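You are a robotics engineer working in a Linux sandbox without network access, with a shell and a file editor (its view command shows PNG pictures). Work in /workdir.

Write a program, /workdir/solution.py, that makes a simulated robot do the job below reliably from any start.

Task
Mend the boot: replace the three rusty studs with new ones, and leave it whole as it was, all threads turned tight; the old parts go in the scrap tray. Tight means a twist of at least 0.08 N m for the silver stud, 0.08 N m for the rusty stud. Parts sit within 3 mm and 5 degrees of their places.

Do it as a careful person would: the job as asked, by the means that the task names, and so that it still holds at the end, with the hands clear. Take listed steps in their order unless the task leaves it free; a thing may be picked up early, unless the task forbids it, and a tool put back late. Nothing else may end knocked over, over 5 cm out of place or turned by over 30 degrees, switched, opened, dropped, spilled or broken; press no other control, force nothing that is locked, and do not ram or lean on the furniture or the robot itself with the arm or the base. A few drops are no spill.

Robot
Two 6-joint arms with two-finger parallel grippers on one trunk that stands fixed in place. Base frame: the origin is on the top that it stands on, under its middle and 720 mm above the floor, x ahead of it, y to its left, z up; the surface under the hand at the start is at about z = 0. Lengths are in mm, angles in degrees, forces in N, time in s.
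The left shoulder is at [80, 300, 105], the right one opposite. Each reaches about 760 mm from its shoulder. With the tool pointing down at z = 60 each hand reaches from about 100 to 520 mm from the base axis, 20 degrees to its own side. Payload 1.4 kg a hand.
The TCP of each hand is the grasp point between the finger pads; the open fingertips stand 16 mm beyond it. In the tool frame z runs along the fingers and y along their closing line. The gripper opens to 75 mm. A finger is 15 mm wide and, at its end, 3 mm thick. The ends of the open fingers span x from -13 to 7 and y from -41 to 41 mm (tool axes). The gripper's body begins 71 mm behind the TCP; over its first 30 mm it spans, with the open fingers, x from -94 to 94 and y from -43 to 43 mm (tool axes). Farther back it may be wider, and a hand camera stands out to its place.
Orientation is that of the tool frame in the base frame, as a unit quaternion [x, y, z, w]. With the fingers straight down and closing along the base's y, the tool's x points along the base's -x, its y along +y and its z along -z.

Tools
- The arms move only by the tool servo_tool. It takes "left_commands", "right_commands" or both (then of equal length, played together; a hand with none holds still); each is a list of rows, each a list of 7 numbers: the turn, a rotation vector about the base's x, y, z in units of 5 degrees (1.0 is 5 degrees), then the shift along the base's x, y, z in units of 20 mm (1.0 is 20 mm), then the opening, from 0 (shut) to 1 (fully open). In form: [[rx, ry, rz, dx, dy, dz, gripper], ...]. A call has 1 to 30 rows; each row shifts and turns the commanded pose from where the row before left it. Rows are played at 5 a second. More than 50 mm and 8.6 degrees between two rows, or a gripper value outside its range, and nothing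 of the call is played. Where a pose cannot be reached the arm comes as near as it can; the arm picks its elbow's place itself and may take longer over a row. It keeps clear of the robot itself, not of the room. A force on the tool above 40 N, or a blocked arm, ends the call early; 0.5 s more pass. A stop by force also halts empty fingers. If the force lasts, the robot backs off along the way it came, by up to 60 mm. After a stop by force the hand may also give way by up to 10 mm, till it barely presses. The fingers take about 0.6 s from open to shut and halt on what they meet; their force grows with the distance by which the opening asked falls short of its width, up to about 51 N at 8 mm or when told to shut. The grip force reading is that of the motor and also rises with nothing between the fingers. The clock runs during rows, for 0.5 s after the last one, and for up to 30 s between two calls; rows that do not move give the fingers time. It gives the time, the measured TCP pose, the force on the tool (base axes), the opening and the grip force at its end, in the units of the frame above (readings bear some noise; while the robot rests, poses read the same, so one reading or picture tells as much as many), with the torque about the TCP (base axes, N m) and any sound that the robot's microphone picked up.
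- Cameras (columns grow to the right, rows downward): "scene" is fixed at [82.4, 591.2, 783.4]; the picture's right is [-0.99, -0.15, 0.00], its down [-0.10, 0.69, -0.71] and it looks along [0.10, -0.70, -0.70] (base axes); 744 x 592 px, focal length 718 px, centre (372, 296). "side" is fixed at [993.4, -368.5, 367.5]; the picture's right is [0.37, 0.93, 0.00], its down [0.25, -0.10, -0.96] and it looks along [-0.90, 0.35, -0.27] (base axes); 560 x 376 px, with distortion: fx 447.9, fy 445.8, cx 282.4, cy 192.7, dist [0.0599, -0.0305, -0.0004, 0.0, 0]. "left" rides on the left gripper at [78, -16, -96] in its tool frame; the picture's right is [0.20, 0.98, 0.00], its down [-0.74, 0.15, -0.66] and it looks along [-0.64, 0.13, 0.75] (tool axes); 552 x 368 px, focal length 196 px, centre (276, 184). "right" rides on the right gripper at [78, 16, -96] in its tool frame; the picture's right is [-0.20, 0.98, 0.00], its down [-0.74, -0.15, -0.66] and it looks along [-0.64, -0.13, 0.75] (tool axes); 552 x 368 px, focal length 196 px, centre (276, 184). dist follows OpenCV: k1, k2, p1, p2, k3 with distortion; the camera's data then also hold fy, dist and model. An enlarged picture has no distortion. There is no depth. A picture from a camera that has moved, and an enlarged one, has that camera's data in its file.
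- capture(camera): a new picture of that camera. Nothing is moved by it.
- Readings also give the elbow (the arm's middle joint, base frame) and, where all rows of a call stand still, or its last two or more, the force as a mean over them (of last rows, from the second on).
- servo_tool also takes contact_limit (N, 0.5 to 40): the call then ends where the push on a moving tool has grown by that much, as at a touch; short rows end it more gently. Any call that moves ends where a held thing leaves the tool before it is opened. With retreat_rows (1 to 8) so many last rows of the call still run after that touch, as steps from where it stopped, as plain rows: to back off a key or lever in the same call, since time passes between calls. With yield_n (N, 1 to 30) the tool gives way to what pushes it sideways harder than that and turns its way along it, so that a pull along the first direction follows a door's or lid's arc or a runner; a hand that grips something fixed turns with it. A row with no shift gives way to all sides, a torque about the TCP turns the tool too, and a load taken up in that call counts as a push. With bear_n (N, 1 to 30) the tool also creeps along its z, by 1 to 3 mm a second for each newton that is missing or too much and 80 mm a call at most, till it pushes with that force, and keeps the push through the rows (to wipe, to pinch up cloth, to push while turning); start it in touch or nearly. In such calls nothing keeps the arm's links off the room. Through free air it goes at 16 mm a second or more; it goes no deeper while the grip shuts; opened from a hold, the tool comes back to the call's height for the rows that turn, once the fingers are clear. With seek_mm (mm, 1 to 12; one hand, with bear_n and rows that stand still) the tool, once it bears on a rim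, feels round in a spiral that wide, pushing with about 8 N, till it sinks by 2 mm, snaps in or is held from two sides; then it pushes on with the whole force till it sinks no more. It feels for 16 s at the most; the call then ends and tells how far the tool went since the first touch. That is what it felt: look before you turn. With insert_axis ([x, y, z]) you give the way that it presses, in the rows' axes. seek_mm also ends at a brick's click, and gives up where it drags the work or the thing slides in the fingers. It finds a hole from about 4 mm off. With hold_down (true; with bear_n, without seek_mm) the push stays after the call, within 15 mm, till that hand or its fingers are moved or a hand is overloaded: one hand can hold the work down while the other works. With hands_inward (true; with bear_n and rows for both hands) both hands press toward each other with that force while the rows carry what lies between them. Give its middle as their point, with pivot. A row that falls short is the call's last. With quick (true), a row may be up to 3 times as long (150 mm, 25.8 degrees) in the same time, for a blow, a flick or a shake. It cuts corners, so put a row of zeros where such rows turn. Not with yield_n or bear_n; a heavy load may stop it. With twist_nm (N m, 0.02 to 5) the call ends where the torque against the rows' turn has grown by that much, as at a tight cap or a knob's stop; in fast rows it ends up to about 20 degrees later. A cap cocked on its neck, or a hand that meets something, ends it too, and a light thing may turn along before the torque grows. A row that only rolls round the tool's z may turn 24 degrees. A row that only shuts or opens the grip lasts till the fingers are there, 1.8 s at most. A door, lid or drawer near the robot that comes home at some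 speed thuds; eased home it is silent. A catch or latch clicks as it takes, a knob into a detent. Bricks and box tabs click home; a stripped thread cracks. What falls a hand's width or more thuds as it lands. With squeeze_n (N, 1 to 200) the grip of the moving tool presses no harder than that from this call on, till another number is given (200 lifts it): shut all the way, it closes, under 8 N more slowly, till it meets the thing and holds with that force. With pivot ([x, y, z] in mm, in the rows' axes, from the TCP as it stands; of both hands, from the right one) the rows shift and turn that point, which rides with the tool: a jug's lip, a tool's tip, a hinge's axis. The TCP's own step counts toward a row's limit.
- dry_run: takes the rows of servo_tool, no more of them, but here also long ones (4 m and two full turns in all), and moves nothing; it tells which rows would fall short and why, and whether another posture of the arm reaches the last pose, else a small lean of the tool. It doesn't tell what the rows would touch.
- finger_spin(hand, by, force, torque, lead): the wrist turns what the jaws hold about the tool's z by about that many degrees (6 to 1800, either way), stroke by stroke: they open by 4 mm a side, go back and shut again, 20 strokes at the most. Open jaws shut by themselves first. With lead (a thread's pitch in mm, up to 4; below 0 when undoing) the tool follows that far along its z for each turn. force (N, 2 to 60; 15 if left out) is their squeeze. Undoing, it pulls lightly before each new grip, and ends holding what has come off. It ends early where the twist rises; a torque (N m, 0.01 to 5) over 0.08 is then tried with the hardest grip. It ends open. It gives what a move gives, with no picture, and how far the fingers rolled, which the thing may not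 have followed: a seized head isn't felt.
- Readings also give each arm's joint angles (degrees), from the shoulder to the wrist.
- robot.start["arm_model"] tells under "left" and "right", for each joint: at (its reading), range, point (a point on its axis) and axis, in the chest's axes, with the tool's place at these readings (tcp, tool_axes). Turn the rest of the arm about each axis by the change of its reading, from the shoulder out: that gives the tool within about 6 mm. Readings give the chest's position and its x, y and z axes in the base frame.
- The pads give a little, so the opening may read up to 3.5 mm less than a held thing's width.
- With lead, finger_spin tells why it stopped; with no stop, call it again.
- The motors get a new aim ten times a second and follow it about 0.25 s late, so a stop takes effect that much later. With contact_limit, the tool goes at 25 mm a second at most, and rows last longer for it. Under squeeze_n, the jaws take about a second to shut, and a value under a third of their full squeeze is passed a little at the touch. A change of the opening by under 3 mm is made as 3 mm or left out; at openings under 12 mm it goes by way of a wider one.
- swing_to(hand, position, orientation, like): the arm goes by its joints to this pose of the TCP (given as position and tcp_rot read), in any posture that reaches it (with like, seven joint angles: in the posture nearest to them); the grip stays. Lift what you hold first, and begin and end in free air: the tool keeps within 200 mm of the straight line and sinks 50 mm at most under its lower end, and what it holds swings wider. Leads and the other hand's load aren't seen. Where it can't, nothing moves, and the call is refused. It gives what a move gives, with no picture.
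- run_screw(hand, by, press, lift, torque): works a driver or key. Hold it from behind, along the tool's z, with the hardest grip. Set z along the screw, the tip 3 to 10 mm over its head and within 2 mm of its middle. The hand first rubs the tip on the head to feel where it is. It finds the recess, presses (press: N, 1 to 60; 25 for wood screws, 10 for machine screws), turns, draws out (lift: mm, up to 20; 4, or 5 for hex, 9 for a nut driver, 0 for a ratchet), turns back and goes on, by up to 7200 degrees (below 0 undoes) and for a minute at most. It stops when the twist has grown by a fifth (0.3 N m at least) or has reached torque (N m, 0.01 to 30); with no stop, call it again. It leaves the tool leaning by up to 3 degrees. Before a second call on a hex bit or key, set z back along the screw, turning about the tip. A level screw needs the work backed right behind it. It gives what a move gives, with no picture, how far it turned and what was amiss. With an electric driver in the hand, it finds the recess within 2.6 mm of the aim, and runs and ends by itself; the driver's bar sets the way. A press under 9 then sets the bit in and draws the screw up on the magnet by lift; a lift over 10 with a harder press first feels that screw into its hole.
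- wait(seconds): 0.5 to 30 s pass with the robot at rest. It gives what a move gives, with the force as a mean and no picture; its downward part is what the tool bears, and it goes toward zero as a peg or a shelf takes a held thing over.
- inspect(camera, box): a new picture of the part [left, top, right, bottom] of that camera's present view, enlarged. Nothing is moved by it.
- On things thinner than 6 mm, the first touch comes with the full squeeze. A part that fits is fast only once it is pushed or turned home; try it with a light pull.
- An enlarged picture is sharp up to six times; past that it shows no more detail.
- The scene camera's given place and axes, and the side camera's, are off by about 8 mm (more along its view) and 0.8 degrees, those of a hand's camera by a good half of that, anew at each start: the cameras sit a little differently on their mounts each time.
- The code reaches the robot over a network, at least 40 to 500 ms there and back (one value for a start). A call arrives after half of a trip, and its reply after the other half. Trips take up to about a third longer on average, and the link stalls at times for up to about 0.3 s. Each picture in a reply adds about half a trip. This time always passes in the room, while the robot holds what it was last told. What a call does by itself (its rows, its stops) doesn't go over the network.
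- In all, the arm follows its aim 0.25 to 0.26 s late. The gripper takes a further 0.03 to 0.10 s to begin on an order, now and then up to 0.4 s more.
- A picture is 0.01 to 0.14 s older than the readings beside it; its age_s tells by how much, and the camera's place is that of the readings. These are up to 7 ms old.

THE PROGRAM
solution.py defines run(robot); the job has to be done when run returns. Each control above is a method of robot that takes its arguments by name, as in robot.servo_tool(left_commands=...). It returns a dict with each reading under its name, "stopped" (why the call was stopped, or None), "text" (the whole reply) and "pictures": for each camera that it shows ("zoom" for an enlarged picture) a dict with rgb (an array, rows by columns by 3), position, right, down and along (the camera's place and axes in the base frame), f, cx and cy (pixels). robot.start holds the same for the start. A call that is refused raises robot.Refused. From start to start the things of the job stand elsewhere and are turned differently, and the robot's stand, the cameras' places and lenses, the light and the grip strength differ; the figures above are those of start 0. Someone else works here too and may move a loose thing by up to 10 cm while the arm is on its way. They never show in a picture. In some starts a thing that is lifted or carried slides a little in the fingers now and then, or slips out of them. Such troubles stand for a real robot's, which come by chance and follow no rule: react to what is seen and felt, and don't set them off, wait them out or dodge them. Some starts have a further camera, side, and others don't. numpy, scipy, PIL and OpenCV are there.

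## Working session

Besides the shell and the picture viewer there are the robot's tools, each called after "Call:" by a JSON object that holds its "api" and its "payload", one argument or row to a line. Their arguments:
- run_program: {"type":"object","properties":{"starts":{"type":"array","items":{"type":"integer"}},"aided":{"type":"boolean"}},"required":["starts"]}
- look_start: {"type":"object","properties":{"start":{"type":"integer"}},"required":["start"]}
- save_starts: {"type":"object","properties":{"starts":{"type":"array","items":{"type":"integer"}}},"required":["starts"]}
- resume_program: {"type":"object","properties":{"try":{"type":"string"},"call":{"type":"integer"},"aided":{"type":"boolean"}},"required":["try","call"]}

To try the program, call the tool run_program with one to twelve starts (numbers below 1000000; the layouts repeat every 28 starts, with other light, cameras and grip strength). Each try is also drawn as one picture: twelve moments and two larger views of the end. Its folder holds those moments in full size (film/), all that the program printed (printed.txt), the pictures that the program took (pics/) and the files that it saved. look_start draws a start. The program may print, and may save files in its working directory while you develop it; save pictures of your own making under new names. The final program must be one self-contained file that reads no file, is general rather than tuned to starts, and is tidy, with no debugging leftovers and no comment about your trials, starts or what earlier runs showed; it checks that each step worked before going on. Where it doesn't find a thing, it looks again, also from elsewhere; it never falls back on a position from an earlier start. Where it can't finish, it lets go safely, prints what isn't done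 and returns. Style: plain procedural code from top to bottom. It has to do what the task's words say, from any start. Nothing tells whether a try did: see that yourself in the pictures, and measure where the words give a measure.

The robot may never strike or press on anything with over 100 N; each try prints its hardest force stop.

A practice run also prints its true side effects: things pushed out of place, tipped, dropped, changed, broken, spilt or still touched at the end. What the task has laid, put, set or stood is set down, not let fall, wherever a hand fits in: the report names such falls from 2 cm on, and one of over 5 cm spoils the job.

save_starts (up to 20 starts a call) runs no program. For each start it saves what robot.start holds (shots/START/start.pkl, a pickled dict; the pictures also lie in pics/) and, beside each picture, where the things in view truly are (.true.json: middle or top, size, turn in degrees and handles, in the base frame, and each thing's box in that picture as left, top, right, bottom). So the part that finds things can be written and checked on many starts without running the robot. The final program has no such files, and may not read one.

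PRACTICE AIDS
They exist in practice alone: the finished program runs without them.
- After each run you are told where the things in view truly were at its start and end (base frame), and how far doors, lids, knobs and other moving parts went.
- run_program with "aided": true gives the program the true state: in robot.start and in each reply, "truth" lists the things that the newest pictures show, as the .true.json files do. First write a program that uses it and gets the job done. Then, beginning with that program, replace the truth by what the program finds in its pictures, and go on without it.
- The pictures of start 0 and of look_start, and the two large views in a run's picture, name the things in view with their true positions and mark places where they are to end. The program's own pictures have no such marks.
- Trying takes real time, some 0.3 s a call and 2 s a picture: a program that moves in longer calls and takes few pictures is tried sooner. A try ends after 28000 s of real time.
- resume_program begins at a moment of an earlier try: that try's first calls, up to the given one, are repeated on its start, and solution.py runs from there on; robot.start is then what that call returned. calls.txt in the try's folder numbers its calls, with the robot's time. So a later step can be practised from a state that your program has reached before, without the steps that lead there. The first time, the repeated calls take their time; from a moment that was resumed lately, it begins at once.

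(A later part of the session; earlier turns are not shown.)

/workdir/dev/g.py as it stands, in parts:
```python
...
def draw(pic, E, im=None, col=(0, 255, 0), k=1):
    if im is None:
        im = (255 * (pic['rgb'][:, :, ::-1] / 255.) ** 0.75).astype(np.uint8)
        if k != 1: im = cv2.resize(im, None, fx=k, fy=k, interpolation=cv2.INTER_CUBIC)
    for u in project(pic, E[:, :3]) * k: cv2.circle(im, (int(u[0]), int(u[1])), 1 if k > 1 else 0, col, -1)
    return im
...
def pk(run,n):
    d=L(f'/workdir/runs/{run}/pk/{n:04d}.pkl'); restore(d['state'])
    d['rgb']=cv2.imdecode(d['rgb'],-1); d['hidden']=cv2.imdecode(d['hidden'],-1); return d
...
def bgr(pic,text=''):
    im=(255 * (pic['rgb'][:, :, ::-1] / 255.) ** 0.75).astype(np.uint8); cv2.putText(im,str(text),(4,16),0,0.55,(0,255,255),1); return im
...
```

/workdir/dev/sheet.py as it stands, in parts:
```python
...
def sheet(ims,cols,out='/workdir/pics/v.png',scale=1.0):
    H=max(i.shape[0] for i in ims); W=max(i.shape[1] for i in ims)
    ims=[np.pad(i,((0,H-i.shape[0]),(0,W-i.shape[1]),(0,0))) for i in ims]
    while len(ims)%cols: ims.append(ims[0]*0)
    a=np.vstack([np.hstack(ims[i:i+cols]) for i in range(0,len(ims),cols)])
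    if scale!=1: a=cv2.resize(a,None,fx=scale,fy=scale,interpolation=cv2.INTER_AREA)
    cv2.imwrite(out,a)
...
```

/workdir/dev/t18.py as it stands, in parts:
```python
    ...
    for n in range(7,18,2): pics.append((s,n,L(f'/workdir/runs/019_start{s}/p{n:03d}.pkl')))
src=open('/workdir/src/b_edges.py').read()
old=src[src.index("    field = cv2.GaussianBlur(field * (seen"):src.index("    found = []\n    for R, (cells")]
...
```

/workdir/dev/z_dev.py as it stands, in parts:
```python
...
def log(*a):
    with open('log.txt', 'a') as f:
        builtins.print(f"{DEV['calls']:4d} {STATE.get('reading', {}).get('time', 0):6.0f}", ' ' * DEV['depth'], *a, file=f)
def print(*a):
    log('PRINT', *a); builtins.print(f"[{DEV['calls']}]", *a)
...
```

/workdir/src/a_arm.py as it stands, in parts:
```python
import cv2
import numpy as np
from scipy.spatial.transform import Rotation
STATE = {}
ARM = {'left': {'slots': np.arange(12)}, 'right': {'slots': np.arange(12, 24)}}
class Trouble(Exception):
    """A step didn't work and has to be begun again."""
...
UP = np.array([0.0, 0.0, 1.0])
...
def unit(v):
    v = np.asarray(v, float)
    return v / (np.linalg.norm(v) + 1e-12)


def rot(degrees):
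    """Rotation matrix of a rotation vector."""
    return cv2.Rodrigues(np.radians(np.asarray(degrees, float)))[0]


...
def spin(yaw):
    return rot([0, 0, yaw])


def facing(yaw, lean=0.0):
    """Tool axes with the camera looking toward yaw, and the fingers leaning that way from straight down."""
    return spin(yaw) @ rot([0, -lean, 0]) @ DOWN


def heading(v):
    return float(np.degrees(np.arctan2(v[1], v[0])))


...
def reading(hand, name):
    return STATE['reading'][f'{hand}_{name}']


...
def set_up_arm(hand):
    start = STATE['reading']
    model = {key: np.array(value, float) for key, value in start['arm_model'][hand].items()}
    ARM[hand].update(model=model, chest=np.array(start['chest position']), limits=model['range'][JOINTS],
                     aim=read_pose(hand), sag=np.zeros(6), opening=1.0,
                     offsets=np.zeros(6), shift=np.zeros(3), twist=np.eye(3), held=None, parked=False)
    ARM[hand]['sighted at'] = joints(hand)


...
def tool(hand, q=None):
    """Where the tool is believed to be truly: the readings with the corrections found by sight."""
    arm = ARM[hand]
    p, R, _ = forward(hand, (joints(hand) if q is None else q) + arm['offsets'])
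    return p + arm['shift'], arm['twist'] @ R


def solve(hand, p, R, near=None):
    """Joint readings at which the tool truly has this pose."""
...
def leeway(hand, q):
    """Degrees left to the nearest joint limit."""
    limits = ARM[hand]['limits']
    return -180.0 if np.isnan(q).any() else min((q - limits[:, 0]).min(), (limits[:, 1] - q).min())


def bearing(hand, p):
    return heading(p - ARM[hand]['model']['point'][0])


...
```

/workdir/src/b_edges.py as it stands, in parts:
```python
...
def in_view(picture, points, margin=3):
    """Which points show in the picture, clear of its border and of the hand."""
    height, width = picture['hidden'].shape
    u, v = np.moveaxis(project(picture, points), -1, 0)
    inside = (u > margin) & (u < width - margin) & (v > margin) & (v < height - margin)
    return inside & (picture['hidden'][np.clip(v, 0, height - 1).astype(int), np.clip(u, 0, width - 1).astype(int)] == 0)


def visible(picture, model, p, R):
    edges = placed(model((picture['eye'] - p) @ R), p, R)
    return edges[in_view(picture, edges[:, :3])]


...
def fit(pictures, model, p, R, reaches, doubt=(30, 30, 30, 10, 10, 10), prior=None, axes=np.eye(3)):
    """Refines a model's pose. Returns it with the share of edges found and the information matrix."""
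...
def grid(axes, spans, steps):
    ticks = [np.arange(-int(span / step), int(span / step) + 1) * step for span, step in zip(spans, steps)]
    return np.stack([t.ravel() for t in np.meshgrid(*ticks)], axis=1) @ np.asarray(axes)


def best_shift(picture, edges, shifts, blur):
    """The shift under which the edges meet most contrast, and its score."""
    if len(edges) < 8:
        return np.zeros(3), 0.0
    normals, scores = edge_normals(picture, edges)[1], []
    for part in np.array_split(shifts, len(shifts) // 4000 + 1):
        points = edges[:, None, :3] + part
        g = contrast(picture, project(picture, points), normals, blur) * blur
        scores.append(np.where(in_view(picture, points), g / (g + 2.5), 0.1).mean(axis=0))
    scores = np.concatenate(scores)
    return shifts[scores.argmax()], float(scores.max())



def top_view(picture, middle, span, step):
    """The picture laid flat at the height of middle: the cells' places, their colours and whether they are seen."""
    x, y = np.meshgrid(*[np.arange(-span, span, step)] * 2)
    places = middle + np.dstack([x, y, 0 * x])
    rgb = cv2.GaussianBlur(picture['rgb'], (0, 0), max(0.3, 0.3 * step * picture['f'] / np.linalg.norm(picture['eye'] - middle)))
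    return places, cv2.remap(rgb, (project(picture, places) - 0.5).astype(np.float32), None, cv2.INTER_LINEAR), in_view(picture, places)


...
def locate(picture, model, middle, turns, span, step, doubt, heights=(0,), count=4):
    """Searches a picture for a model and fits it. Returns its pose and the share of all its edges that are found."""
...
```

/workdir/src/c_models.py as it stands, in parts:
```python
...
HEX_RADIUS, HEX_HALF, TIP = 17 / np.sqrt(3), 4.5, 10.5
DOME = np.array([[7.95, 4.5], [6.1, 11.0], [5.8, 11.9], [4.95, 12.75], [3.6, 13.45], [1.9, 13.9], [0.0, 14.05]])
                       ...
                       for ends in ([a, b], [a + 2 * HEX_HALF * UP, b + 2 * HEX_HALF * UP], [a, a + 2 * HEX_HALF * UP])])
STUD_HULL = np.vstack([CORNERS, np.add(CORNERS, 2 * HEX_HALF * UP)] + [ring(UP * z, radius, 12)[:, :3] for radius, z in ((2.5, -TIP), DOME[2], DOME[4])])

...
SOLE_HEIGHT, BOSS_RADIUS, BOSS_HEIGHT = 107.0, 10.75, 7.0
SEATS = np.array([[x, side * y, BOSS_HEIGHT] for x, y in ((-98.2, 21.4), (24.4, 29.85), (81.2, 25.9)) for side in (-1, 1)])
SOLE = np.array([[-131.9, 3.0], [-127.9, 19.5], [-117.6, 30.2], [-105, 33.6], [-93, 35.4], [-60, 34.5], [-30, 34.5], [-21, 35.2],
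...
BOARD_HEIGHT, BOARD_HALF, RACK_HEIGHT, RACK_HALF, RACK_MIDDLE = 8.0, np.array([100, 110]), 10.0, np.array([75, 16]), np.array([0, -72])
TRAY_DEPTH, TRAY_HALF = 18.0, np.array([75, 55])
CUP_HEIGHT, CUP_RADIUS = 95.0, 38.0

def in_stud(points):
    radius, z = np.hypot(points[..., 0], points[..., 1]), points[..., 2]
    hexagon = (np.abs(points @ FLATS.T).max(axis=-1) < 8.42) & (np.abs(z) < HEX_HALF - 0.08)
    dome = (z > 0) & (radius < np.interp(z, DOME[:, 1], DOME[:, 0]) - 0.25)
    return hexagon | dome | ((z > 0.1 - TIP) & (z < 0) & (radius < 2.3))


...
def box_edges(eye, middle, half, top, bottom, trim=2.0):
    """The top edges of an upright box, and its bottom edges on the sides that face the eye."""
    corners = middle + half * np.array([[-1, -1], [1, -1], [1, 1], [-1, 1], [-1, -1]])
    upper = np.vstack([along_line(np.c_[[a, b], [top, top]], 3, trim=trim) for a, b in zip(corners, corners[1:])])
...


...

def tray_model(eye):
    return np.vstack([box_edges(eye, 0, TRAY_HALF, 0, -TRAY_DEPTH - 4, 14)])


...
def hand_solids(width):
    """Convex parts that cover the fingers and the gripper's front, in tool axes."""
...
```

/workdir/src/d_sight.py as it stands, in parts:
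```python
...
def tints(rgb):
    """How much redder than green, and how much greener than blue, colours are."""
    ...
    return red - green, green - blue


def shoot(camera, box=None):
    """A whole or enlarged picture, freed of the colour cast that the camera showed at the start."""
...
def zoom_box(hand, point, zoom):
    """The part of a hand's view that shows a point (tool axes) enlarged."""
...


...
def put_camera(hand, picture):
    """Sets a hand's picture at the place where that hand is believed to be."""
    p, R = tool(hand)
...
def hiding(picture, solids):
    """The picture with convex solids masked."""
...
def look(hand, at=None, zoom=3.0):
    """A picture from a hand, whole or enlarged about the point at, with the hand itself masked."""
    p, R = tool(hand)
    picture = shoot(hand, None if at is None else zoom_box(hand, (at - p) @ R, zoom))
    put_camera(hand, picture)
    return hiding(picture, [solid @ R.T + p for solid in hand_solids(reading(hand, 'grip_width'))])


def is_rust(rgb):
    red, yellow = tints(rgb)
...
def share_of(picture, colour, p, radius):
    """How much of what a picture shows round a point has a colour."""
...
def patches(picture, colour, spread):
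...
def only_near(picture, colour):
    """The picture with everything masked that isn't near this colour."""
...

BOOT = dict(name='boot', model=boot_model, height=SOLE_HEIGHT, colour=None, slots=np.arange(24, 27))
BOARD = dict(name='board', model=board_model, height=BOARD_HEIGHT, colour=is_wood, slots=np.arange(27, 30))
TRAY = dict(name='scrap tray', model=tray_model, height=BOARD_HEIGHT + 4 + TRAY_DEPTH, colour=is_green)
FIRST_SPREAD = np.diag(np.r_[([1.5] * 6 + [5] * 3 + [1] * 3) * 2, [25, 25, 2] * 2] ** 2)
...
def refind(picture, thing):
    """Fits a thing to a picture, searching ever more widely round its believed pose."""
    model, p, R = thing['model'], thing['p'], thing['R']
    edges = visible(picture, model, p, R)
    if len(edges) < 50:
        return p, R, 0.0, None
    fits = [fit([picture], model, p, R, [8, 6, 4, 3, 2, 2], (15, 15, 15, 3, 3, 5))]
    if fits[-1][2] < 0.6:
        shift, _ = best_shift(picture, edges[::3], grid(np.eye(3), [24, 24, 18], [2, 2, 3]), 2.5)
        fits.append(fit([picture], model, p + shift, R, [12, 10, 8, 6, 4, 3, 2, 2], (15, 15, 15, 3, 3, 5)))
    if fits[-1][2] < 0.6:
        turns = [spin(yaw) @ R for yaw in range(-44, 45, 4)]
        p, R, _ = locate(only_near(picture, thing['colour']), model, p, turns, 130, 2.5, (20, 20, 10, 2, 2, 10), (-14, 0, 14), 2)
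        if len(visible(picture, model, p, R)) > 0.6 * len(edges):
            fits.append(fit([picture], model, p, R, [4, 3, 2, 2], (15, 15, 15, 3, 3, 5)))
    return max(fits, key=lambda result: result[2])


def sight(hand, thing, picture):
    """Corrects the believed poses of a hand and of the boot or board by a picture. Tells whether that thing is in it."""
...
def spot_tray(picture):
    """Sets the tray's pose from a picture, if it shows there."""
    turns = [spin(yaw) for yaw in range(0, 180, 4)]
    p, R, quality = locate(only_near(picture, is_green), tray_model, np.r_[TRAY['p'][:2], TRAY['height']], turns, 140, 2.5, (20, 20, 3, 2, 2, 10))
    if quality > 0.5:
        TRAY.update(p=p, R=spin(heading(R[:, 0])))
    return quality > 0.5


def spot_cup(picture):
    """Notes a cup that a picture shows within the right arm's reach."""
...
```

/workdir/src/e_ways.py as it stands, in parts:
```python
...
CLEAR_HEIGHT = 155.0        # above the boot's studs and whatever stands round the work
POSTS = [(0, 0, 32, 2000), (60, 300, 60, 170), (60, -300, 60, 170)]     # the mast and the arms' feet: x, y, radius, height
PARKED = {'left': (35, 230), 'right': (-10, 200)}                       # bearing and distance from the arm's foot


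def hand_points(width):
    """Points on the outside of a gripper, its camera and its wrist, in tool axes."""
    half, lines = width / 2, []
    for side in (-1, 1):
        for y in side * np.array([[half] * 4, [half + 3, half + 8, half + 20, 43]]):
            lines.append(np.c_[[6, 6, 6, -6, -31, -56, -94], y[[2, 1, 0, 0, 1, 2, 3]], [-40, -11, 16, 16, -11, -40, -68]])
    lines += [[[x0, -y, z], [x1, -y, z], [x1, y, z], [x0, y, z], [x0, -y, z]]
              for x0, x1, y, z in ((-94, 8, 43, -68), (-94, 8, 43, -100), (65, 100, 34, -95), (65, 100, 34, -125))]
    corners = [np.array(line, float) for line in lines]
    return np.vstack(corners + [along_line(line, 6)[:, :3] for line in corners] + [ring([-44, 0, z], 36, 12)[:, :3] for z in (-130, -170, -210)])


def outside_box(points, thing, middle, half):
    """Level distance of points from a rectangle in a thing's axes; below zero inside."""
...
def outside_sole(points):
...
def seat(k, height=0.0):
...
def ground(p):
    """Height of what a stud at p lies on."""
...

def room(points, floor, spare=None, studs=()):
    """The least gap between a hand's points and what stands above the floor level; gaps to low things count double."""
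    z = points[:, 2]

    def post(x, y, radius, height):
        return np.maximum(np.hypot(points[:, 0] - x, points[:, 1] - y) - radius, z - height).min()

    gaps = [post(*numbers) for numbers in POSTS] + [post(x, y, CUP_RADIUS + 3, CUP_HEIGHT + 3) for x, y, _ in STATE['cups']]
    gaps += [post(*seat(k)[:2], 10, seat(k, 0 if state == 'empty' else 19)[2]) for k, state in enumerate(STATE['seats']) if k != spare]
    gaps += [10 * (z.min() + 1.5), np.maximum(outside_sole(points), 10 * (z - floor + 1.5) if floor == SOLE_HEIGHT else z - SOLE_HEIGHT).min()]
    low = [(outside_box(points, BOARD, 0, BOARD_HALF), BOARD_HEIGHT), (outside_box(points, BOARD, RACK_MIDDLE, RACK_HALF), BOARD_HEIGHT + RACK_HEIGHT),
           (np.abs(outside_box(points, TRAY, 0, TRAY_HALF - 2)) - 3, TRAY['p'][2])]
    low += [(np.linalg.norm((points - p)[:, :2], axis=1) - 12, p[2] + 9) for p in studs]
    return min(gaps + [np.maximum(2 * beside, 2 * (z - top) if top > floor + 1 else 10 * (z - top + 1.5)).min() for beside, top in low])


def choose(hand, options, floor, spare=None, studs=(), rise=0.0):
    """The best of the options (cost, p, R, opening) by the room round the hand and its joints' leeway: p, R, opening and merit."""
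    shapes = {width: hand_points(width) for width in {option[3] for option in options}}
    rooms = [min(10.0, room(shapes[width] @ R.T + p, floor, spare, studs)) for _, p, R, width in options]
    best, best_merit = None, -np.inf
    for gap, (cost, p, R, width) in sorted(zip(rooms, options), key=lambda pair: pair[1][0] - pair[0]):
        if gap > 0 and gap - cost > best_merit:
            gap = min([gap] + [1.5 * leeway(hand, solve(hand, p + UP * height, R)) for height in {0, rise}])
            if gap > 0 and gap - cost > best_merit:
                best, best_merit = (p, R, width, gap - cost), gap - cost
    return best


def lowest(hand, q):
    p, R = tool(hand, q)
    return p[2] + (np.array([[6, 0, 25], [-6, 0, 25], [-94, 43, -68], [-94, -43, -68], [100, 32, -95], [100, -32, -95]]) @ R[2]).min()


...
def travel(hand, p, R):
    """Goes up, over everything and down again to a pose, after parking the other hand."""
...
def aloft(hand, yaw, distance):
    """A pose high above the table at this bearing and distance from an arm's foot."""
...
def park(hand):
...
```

View /workdir/pics/v.png

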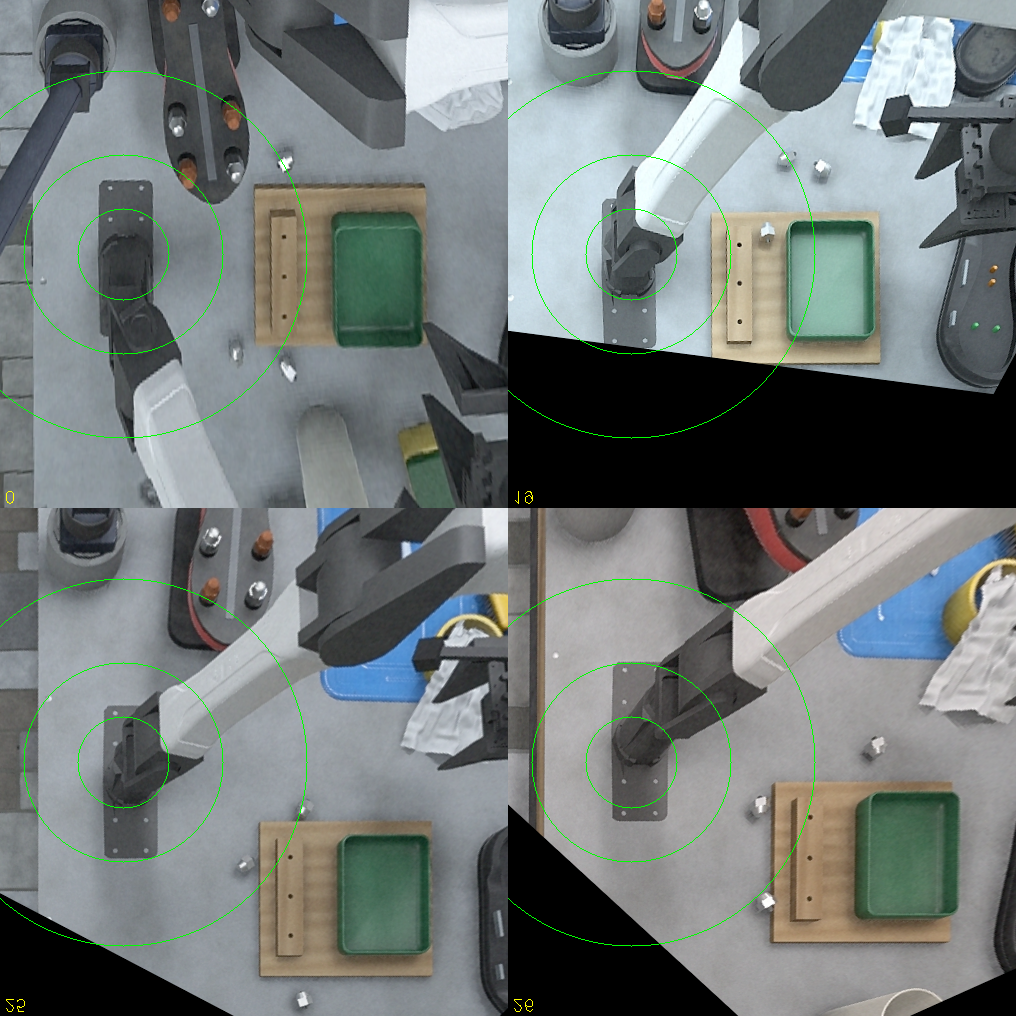

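```bash
cd /workdir; cp -r src dev/src_020; python3 - <<'E'
import re
def sub(f,a,b):
    s=open(f).read(); assert s.count(a)==1,(f,a,s.count(a)); open(f,'w').write(s.replace(a,b))
f='src/a_arm.py'
sub(f,"twist=np.eye(3), held=None, parked=False)","twist=np.eye(3), parked=False)")
f='src/b_edges.py'
sub(f,"    return shifts[scores.argmax()], float(scores.max())\n\n\n\n","    return shifts[scores.argmax()], float(scores.max())\n\n\n")
f='src/c_models.py'
s=open(f).read()
line=[l for l in s.split('\n') if l.startswith('STUD_HULL')][0]
sub(f,line,"PROFILE = np.vstack([[[2.5, -TIP], [8.5, -HEX_HALF], [8.5, HEX_HALF]], DOME])\nBALL = np.array([unit(v) for v in grid(np.eye(3), [1] * 3, [1] * 3)])")
sub(f,"def in_stud(points):",'''def extent(axis, direction):
    """How far a stud with this axis reaches from its middle in a direction."""
    along = np.clip(axis @ direction, -1, 1)
    return (PROFILE @ [np.sqrt(1 - along ** 2), along]).max()


def in_stud(points):''')
sub(f,"def tray_model(eye):\n    return np.vstack([box_edges(eye, 0, TRAY_HALF, 0, -TRAY_DEPTH - 4, 14)])","def tray_model(eye):\n    return box_edges(eye, 0, TRAY_HALF, 0, -TRAY_DEPTH - 4, 14)")
f='src/d_sight.py'
sub(f,'''    """A picture from a hand, whole or enlarged about the point at, with the hand itself masked."""
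    p, R = tool(hand)
    picture = shoot(hand, None if at is None else zoom_box(hand, (at - p) @ R, zoom))
    put_camera(hand, picture)
    return hiding(picture, [solid @ R.T + p for solid in hand_solids(reading(hand, 'grip_width'))])''',
'''    """A picture from a hand, whole or enlarged about the point at, with the hand itself masked."""
    p, R = tool(hand)
    picture = shoot(hand, None if at is None else zoom_box(hand, (at - p) @ R, zoom))
    put_camera(hand, picture)
    solids = hand_solids(reading(hand, 'grip_width'))
    if at is None and hand == 'right' and STATE['held']:
        solids.append(STATE['held'][0] + 17 * BALL)
    return hiding(picture, [solid @ R.T + p for solid in solids])''')
sub(f,'''    model, p, R = thing['model'], thing['p'], thing['R']
    edges = visible(picture, model, p, R)
    if len(edges) < 50:''','''    model, p, R = thing['model'], thing['p'], thing['R']
    if thing is BOARD:
        picture = dict(picture, hidden=picture['hidden'] | patches(picture, is_green, 4))
    edges = visible(picture, model, p, R)
    if len(edges) < thing['least']:''')
sub(f,"colour=None, slots=np.arange(24, 27))","colour=None, least=50, slots=np.arange(24, 27))")
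sub(f,"colour=is_wood, slots=np.arange(27, 30))","colour=is_wood, least=170, slots=np.arange(27, 30))")
sub(f,'''    p, R, quality = locate(only_near(picture, is_green), tray_model, np.r_[TRAY['p'][:2], TRAY['height']], turns, 140, 2.5, (20, 20, 3, 2, 2, 10))
    if quality > 0.5:
        TRAY.update(p=p, R=spin(heading(R[:, 0])))
    return quality > 0.5''','''    middle = np.r_[TRAY['p'][:2], TRAY['height']]
    p, R, quality = locate(only_near(picture, is_green), tray_model, middle, turns, 140, 2.5, (20, 20, 15, 2, 2, 10), (-12, 0, 12), 2)
    if quality > 0.55:
        TRAY.update(p=p, R=spin(heading(R[:, 0])))
    return quality > 0.55''')
f='src/e_ways.py'
s=open(f).read()
a=s.index('def room('); b=s.index('def lowest(')
s=s[:a]+'''def room(p, R, shape, floor, spare=None, studs=()):
    """The least gap between a hand at this pose and what stands round it, each gap weighed by how well it is known."""
    points, tips = p + shape @ R.T, p + 16 * R[:, 2]
    z = points[:, 2] - 0.03 * np.maximum(np.linalg.norm(points - tips, axis=1) - 25, 0)

    def off(x, y):
        return np.hypot(points[:, 0] - x, points[:, 1] - y)

    tall = [(off(x, y) - radius, height) for x, y, radius, height in POSTS]
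    tall += [(off(x, y) - CUP_RADIUS - 3, CUP_HEIGHT + 3) for x, y, _ in STATE['cups']]
    seats = [(off(*seat(k)[:2]) - 10, seat(k, 0 if state == 'empty' else 19)[2]) for k, state in enumerate(STATE['seats']) if k != spare]
    if floor == SOLE_HEIGHT:
        close, low = seats, [(outside_sole(points), SOLE_HEIGHT)]
    else:
        tall += seats + [(outside_sole(points) - 8, SOLE_HEIGHT), (outside_box(points, BOOT, 0, LAST_HALF), LAST_HEIGHT)]
        board = outside_box(points, BOARD, 0, BOARD_HALF)
        close = [(np.max([BARE_RADIUS - off(*POSTS[-1][:2]), 20 - board, 65 - off(*tips[:2])], axis=0) * 3, CLUTTER_HEIGHT)]
        low = [(z * 0 - 1, 0.0), (board, BOARD_HEIGHT), (outside_box(points, BOARD, RACK_MIDDLE, RACK_HALF), BOARD_HEIGHT + RACK_HEIGHT),
               (np.abs(outside_box(points, TRAY, 0, TRAY_HALF - 2)) - 3, TRAY['p'][2]),
               ((np.abs(points[:, :2] - POSTS[-1][:2]) - PLATE_HALF).max(axis=1), 6.0)]
    low += [(off(x, y) - 12, height + 9) for x, y, height in studs]
    return min([np.maximum(beside, 2 * (z - top)).min() / 2.5 for beside, top in tall]
               + [np.maximum(beside, z - top).min() for beside, top in close]
               + [np.maximum(2 * beside, 2 * (z - top) if top > floor + 1 else 10 * (z - top + 1.5)).min() for beside, top in low])


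def choose(hand, options, floor, spare=None, studs=(), rise=0.0):
    """The best of the options (cost, p, R, opening) by the room round the hand and its joints' leeway: p, R, opening and merit."""
    shapes = {width: hand_points(width) for width in {option[3] for option in options}}
    best, best_merit = None, -np.inf
    for cost, p, R, width in sorted(options, key=lambda option: option[0]):
        if 10 - cost <= best_merit:
            break
        gap = min(10.0, room(p, R, shapes[width], floor, spare, studs))
        if gap > 0 and gap - cost > best_merit:
            gap = min([gap] + [1.5 * leeway(hand, solve(hand, p + UP * height, R)) for height in {0, rise}])
            if gap > 0 and gap - cost > best_merit:
                best, best_merit = (p, R, width, gap - cost), gap - cost
    return best


'''+s[b:]
s=s.replace("PARKED = {","PLATE_HALF = np.array([40, 105])                                        # of the plate under an arm's foot\nBARE_RADIUS, CLUTTER_HEIGHT = 240.0, 50.0                               # farther from the right foot, low things may lie about\nPARKED = {")
s=s.replace('''def hand_points(width):
    """Points''','''@functools.cache
def hand_points(width):
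    """Points''').replace("    shapes = {width: hand_points(width) for width in {option[3] for option in options}}\n","").replace("room(p, R, shapes[width], floor","room(p, R, width, floor").replace("def room(p, R, shape, floor","def room(p, R, width, floor").replace("p + shape @ R.T, p + 16","p + hand_points(width) @ R.T, p + 16")
open(f,'w').write(s)
sub('src/a_arm.py',"import cv2\n","import functools\n\nimport cv2\n")
sub('src/c_models.py',"SEATS = np.array(","LAST_HALF, LAST_HEIGHT = np.array([133, 56]), 20.0      # of the plate that the boot stands on\nSEATS = np.array(")
E
python3 --version
cat > src/f_finding.py <<'E'


# ---------------------------------------------------------------- finding things

VIEWS = [(0, 140), (-45, 170), (45, 170), (25, 290), (-20, 290), (-55, 290), (60, 290), (75, 220), (45, 380), (70, 400), (0, 390), (-90, 140)]
LYING = [spin(yaw) @ rot([0, tilt, 0]) @ spin(roll)
         for tilt, roll in ((90, 0), (90, 30), (110, 0), (70, 0), (70, 30), (42, 0)) for yaw in range(0, 360, 10)]
ON_END = [spin(yaw) @ rot([0, 152, 0]) @ spin(roll) for roll in (0, 30) for yaw in range(0, 360, 15)] + [spin(yaw) for yaw in range(0, 60, 10)]
LYING_HEIGHT = 9.0      # of a lying stud's middle


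def find(thing):
    """Looks for the boot, board or tray from one place after another, and with the scene camera."""
    for view in [None] + VIEWS[::-1] if thing is BOOT else VIEWS[:3] + [None] + VIEWS[3:]:
        if view:
            travel('right', *aloft('right', *view))
        picture = only_near(look('right') if view else shoot('scene'), thing['colour'])
        p, R, quality = locate(picture, thing['model'], np.array([300, -100, thing['height']]), [spin(yaw) for yaw in range(0, 360, 4)],
                               520, 2.5, (20, 20, 8, 2, 2, 10), (-14, 0, 14) if view else (0,), 6)
        if quality > 0.5:
            thing.update(p=np.r_[p[:2], thing['height']], R=spin(heading(R[:, 0])))
            for slot in thing.get('slots', []):
                STATE['spread'][slot] = STATE['spread'][:, slot] = FIRST_SPREAD[slot]
            return
    raise Trouble(f"the {thing['name']} is not to be seen")


def hover(hand, p, short=20):
    """Brings a hand high above a place."""
    yaw = bearing(hand, p)
    travel(hand, np.r_[p[:2], CLEAR_HEIGHT + 26] - spin(yaw) @ [short, 0, 0], facing(yaw))


def view(hand, thing, place):
    """Sights the boot or the board from high above a place in its axes. Returns the picture."""
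    for _ in range(4):
        hover(hand, thing['p'] + thing['R'] @ place)
        picture = look(hand)
        if not sight(hand, thing, picture):
            park(hand)
            find(thing)
        elif np.linalg.norm((thing['p'] + thing['R'] @ place - tool(hand)[0])[:2]) < 60:
            return picture
    raise Trouble(f"the {thing['name']} is not where it was seen")


def sight_boot(hand):
    """Sights the boot from close by, where it has to be about as believed."""
    before = tool(hand)[0] - BOOT['p']
    if not sight(hand, BOOT, look(hand)) or np.linalg.norm(tool(hand)[0] - BOOT['p'] - before) > 20:
        raise Trouble('the boot is not where it was seen')


def survey():
    """A picture from the right hand, by which the board, the boot, the tray and any cup are kept track of."""
    picture = look('right')
    sight('right', BOARD, picture)
    if in_view(picture, BOOT['p'] + SEATS @ BOOT['R'].T).sum() > 3:
        sight('right', BOOT, picture)
    if picture['eye'][2] > 240:
        spot_tray(picture)
        spot_cup(picture)
    return picture


def disc(radius, inner=0.0):
    distance = np.hypot(*np.mgrid[-int(radius):int(radius) + 1, -int(radius):int(radius) + 1])
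    kernel = ((distance <= radius) & (distance >= inner)).astype(np.float32)
    return kernel / kernel.sum()


def stud_spots(picture, height, rusty):
    """Places at this height that may hold a stud: small patches with edges all ways and of its colour. The likeliest come first."""
    places, colours, seen = top_view(picture, np.r_[picture['eye'][:2], height], 420, 1.5)
    light = np.log(colours.astype(np.float32) + 8)
    odd = ((light - np.log(cv2.medianBlur(colours, 31).astype(np.float32) + 8)) ** 2).sum(axis=2)
    odd /= odd + 0.04
    gx, gy = (cv2.Sobel(light.mean(axis=2), cv2.CV_32F, dx, 1 - dx, scale=0.125) for dx in (1, 0))
    gx, gy = np.array([gx, gy]) / np.sqrt(gx * gx + gy * gy + 0.001)

    def mean(values, *radii):
        return cv2.filter2D((values * seen).astype(np.float32), -1, disc(*radii))

    xx, xy, yy = mean(gx * gx, 8), mean(gx * gy, 8), mean(gy * gy, 8)
    score = xx + yy - np.hypot(xx - yy, 2 * xy) - 0.7 * mean(gx * gx + gy * gy, 19, 11) + 0.3 * (mean(odd, 8) - mean(odd, 19, 11))
    score = (score + 0.3) * mean(is_rust(colours), 4) if rusty else score * mean(np.exp(-light.var(axis=2) / 0.0075), 4.5)
    on_sole = outside_sole(picture['eye'] + (places - picture['eye']) * (picture['eye'][2] - SOLE_HEIGHT - 9) / (picture['eye'][2] - height))
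    score *= (np.linalg.norm(places - picture['eye'], axis=2) < 460) & (on_sole < 0 if height > SOLE_HEIGHT else on_sole > 8)
    for k, state in enumerate(STATE['seats']):
        score *= (state == 'empty') | (np.linalg.norm(places - seat(k, 5), axis=2) > 19)
    if rusty:
        score *= outside_box(places, TRAY, 0, TRAY_HALF) > 0
    peaks = (score == cv2.dilate(score, np.ones((13, 13)))) & (score > 0.2)
    return list(places[peaks][np.argsort(-score[peaks])])


def lying_stud(p, R=None, span=14):
    """The stud that lies near p, from an enlarged picture, or None. Its field high tells how far above its ground it seems to be."""
    picture = look('right', p, np.clip(np.linalg.norm(p - tool('right')[0]) / 40 + 2.5, 3, 6))
    picture = hiding(picture, [seat(k, 8) + 13 * BALL for k, state in enumerate(STATE['seats']) if state != 'empty'])
    middle, best = np.r_[p[:2], ground(p) + LYING_HEIGHT], dict(quality=0.0)
    for turns, height in ([] if R is None else [([R], 0)]) + [(LYING, 0), (ON_END, 3), (LYING, -8), (LYING, 8)]:
        if best['quality'] < 0.48 and (height == 0 or best['quality'] > 0.22):
            p, R, quality = locate(picture, stud_model, middle, turns, span, 0.5, (10, 10, 5, 15, 15, 15), (height,), 8)
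            high = p[2] - extent(R[:, 2], -UP) - ground(p)
            quality -= 0.01 * max(0.0, abs(high) - 6)
            if quality > best['quality']:
                best = dict(p=p, R=R, quality=quality, high=high, rusty=share_of(picture, is_rust, p, 5) > 0.3)
    return best if best['quality'] > 0.36 else None


def find_loose(rusty, count):
    """One of so many loose studs of a kind, looked for from place to place; one that gave trouble is taken last."""
    def troubles(stud):
        return sum(np.linalg.norm(stud['p'] - p) < 20 for p in STATE['tried'])

    found = []
    for place in VIEWS:
        travel('right', *aloft('right', *place))
        picture = survey()
        for spot in stud_spots(picture, 13, rusty)[:8] + stud_spots(picture, SOLE_HEIGHT + LYING_HEIGHT, rusty)[:2]:
            if all(np.linalg.norm(spot - other['p']) > 20 for other in found):
                stud = lying_stud(spot)
                if stud and stud['rusty'] == rusty and stud['quality'] > 0.39:
                    if not troubles(stud):
                        return stud
                    found.append(stud)
        if len(found) >= count:
            break
    if not found:
        raise Trouble(f"no loose {'rusty' if rusty else 'new'} stud is to be seen")
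    return min(found, key=troubles)


def seated_stud(hand, k):
    """The stud on a seat, from an enlarged picture, or None: how far it stands out, the yaw at which jaws meet its flats, and its kind."""
    picture = look(hand, seat(k, 8), 4)
    fits = [fit([picture], stud_model, seat(k, HEX_HALF + height), spin(yaw), [8, 5, 3, 2, 2], (0.4, 0.4, 4, 0.5, 0.5, 15))
            for height in (0, 2.6, 5.2) for yaw in range(0, 60, 15)]
    p, R, quality, _ = max(fits, key=lambda result: result[2])
    if quality > 0.33:
        return dict(out=p[2] - seat(k, HEX_HALF)[2], flats=heading(R[:, 0]) + 30, rusty=share_of(picture, is_rust, p + 5 * UP, 4) > 0.3)


def holding():
    """Tells whether the right hand, which does all the carrying, has a stud."""
    if reading('right', 'grip_width') < 10:
        STATE['held'] = None
    return STATE['held'] is not None


def held_pose():
    """Where the stud in the right hand is believed to be."""
    if not holding():
        raise Trouble('the stud slipped out of the fingers')
    p, R = tool('right')
    return p + R @ STATE['held'][0], R @ STATE['held'][1]


def centred(middle, axes):
    """A stud's middle (tool axes), moved to where the jaws put it."""
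    across = np.array([0.0, 1.0, 0.0])
    return np.array([middle[0], (extent(axes[:, 2], -across) - extent(axes[:, 2], across)) / 2, middle[2]])


def note_held(p, R):
    p_tool, R_tool = tool('right')
    STATE['held'] = centred((p - p_tool) @ R_tool, R_tool.T @ R), R_tool.T @ R


def measure_held():
    """Finds how the stud sits in the fingers. Tells whether it showed clearly."""
    picture = look('right', held_pose()[0], 4)
    (p_tool, axes), (middle, turn) = tool('right'), STATE['held']
    shifts, best = grid(axes.T[::2], [6, 6], [0.75, 0.75]), (0.0, None)
    for tilt, swing in [(0, 0), (15, 0), (-15, 0), (0, 20), (0, -20), (30, 0), (-30, 0), (0, 45), (0, -45), (50, 0), (-50, 0)]:
        for roll in (0, 20, 40) if best[0] < 0.52 else ():
            R = axes @ rot([0, tilt, swing]) @ turn @ spin(roll)
            p = p_tool + axes @ centred(middle, axes.T @ R)
            for shift in (0, best_shift(picture, visible(picture, stud_model, p, R)[::2], shifts, 2.0)[0]):
                p_fit, R_fit, quality, _ = fit([picture], stud_model, p + shift, R, [8, 5, 3, 2, 2], (4, 0.3, 4, 10, 10, 10), axes=axes)
                quality -= 0.006 * np.linalg.norm(p_fit - p)
                best = max(best, (quality, ((p_fit - p_tool) @ axes, axes.T @ R_fit)), key=lambda result: result[0])
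    if best[0] > 0.36:
        STATE['held'] = best[1]
    return best[0] > 0.36
E
cat > dev/t31.py <<'E'
from g import *
from PIL import Image
def wb(pic,run):
    rgb=np.array(Image.open(f"/workdir/runs/{run}/pics/000_{pic['hand']}.png").convert('RGB')); red,yellow=np.median(tints(rgb),axis=(1,2))
    pic['rgb']=np.clip(pic['rgb']*np.exp([-red,0,yellow])+.5,0,255).astype(np.uint8); return pic
ims=[]
for run in ('020_start0','020_start2','020_start1'):
    lines=[l for l in open(f'/workdir/runs/{run}/log.txt') if 'measure_held(right' in l]
    for l in lines:
        n=int(l.split()[0]); pic=wb(pk(run,n),run); STATE['held']=ARM['right']['held']
        p,R=tool('right'); pic['hidden']*=0; pic=hiding(pic,[s@R.T+p for s in hand_solids(reading('right','grip_width'))])
        globals()['look']=lambda *a: pic
        before=STATE['held'][0]; t=time.time(); ok=measure_held(); p,R=held_pose()
        q=fit([pic],stud_model,p,R,[2],(.01,)*6)[2]
        T=min([t for t in pic['truth'] if t['name'].endswith(' stud')],key=lambda t:np.linalg.norm(np.array(t['centre'])-p))
        print(run[-1],n,ok,'q%.2f'%q,before,STATE['held'][0],STATE['held'][1][:,2],'tilt %.0f true %s'%(np.degrees(np.arccos(R[2,2])),T['tilt']),'rel boot',(p+1.8*R[:,2]-BOOT['p'])[2]+107-T['centre'][2],'%.1fs'%(time.time()-t))
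        im=bgr(pic,n); im[pic['hidden']>0]//=2; ims.append(draw(pic,visible(pic,stud_model,p,R),im)[40:330,130:420])
sheet(ims,7,scale=.7)
E
python3 dev/t31.py
```

```text
Python 3.13.15Traceback (most recent call last):
  File "/workdir/src/a_arm.py", line 66, in call
    reply = getattr(STATE['robot'], name)(**arguments)
                    ~~~~~^^^^^^^^^
KeyError: 'robot'

During handling of the above exception, another exception occurred:

Traceback (most recent call last):
  File "/workdir/dev/t31.py", line 13, in <module>
    before=STATE['held'][0]; t=time.time(); ok=measure_held(); p,R=held_pose()
                                               ~~~~~~~~~~~~^^
  File "/workdir/src/f_finding.py", line 173, in measure_held
    picture = look('right', held_pose()[0], 4)
  File "/workdir/src/d_sight.py", line 66, in look
    picture = shoot(hand, None if at is None else zoom_box(hand, (at - p) @ R, zoom))
  File "/workdir/src/d_sight.py", line 16, in shoot
    data = call('inspect', camera=camera, box=[int(round(side)) for side in box])['pictures']['zoom']
           ~~~~^^^^^^^^^^^^^^^^^^^^^^^^^^^^^^^^^^^^^^^^^^^^^^^^^^^^^^^^^^^^^^^^^^
  File "/workdir/src/a_arm.py", line 67, in call
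    except STATE['robot'].Refused as refusal:
           ~~~~~^^^^^^^^^
KeyError: 'robot'
```

View /workdir/pics/v.png

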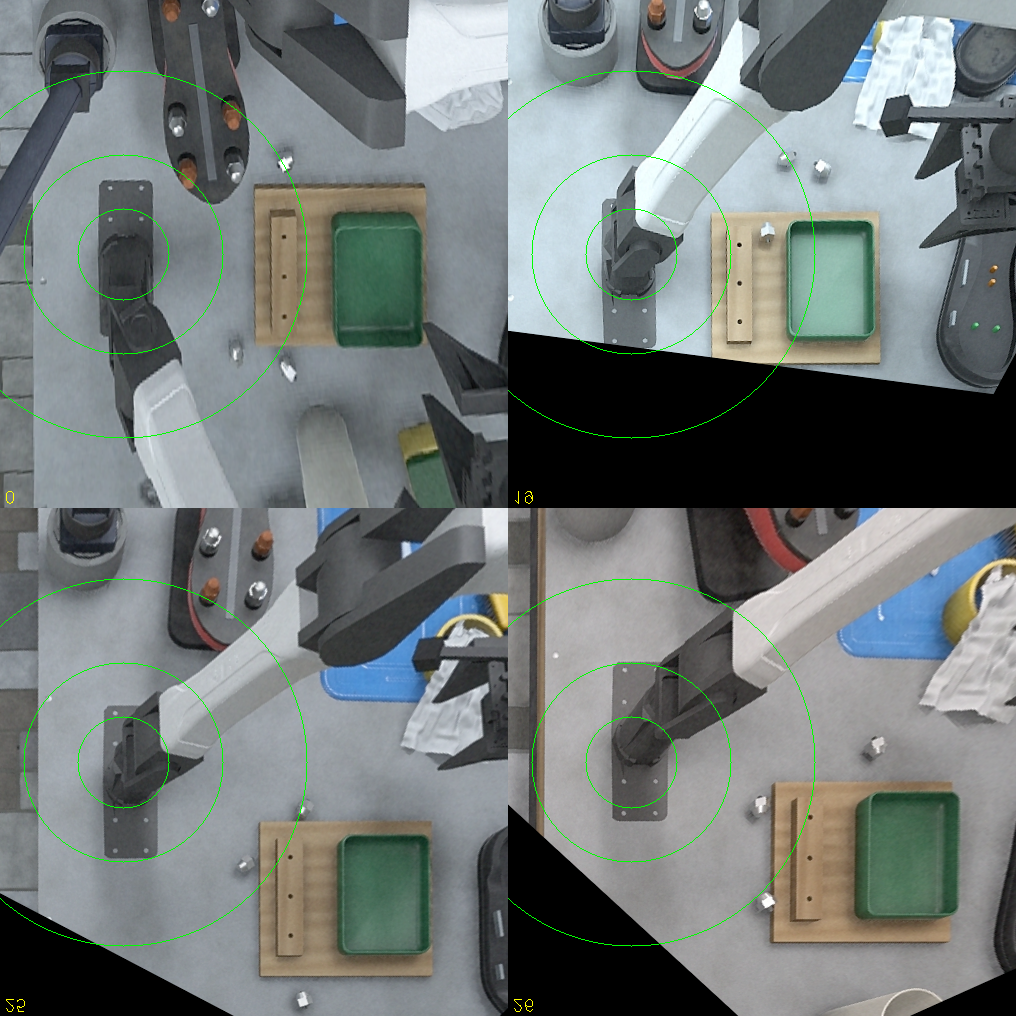

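```bash
cd /workdir; sed -i "s/globals()\['look'\]=/measure_held.__globals__['look']=/" dev/t31.py; python3 dev/t31.py
```

```text
0 82 True q0.66 [-1.41 -0.   10.25] [-0.24 -0.03 10.24] [-0. -0. -1.] tilt 3 true 4 rel boot 28.41037949297808 0.1s
0 141 True q0.47 [2.82 0.   7.01] [3.47 0.02 6.73] [-1.    0.01  0.  ] tilt 90 true 90 rel boot 2.726833458279316 0.7s
0 144 True q0.56 [8.07 0.71 1.07] [ 3.3  -0.01  6.95] [-1.  0.  0.] tilt 87 true 87 rel boot 0.26705338178103943 0.7s
0 197 True q0.65 [-1.7   0.    6.82] [-0.8   0.03  6.19] [1.   0.01 0.06] tilt 93 true 90 rel boot 4.09297852506829 0.1s
0 201 True q0.70 [-0.81  0.04  6.22] [-1.7  -0.01  7.03] [1.   0.01 0.07] tilt 97 true 95 rel boot 0.18518213259096683 0.1s
0 222 True q0.59 [ 1.49 -0.   11.45] [ 1.07 -0.14 11.67] [-0.72  0.   -0.69] tilt 79 true 77 rel boot -0.19829271187114728 0.1s
0 225 True q0.60 [ 1.04 -0.16 11.72] [2.62 0.06 9.91] [-0.73  0.02 -0.68] tilt 46 true 44 rel boot 1.6195528698517876 0.1s
0 228 True q0.59 [ 1.69 -0.04 10.79] [ 2.27  0.02 10.45] [-0.74  0.02 -0.67] tilt 2 true 1 rel boot 0.12746264472539792 0.1s
0 231 True q0.61 [ 2.27  0.03 10.46] [ 2.39 -0.03 10.31] [-0.74  0.02 -0.67] tilt nan true 3 rel boot -0.2915790038487387 0.1s
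0 239 True q0.55 [ 0.92 -0.04 11.74] [ 1.09 -0.04 11.54] [-0.73 -0.   -0.69] tilt nan true 0 rel boot 0.30917020229945535 0.1s
2 115 True q0.59 [ 1.24 -0.   14.61] [ 0.9   0.05 13.58] [-0.4  -0.   -0.92] tilt 20 true 14 rel boot 0.3712517075937001 0.1s
2 165 True q0.47 [-1.34 -0.   11.46] [-3.83  1.78 10.39] [ 0.59 -0.8  -0.04] tilt 97 true 96 rel boot 2.6676101156689924 0.7s
2 168 True q0.52 [-3.85  1.39 10.77] [-3.31  1.68  9.89] [ 0.61 -0.79 -0.08] tilt 95 true 97 rel boot -0.3853977785853999 0.7s
2 190 True q0.50 [ 1.46  0.   13.51] [ 0.96 -0.07 13.48] [-0.71  0.05 -0.7 ] tilt 91 true 90 rel boot 0.37253549670808184 0.7s
2 193 True q0.53 [ 0.92 -0.08 13.52] [ 1.31  0.1  13.02] [-0.72  0.03 -0.7 ] tilt 23 true 21 rel boot 1.322368861679223 0.1s
2 196 True q0.49 [ 0.52 -0.03 13.91] [ 1.16 -0.03 13.77] [-0.74  0.03 -0.67] tilt 4 true 1 rel boot 0.19496618077516814 0.6s
2 199 True q0.50 [ 1.26  0.   13.67] [ 1.34 -0.02 13.53] [-0.74  0.03 -0.67] tilt 1 true 4 rel boot 0.11713996427835127 0.6s
2 210 True q0.45 [ 1.35 -0.03 13.53] [ 0.71 -0.09 14.51] [-0.73  0.04 -0.68] tilt 1 true 0 rel boot 0.015209227627508426 0.7s
1 122 True q0.68 [ 0.16  0.   10.93] [ 0.14  0.12 10.11] [-0.14 -0.   -0.99] tilt 3 true 4 rel boot -1.6001878391804212 0.1s
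1 151 True q0.68 [-0.85 -0.    6.89] [-0.68  0.13  7.43] [ 1.   -0.    0.04] tilt 92 true 90 rel boot 0.5524516172070264 0.1s
1 154 True q0.70 [-0.65  0.12  7.38] [-0.59  0.19  7.22] [ 1.   -0.    0.04] tilt 100 true 98 rel boot 0.09884731290875948 0.1s/workdir/dev/t31.py:16: RuntimeWarning: invalid value encountered in arccos
  print(run[-1],n,ok,'q%.2f'%q,before,STATE['held'][0],STATE['held'][1][:,2],'tilt %.0f true %s'%(np.degrees(np.arccos(R[2,2])),T['tilt']),'rel boot',(p+1.8*R[:,2]-BOOT['p'])[2]+107-T['centre'][2],'%.1fs'%(time.time()-t))
```

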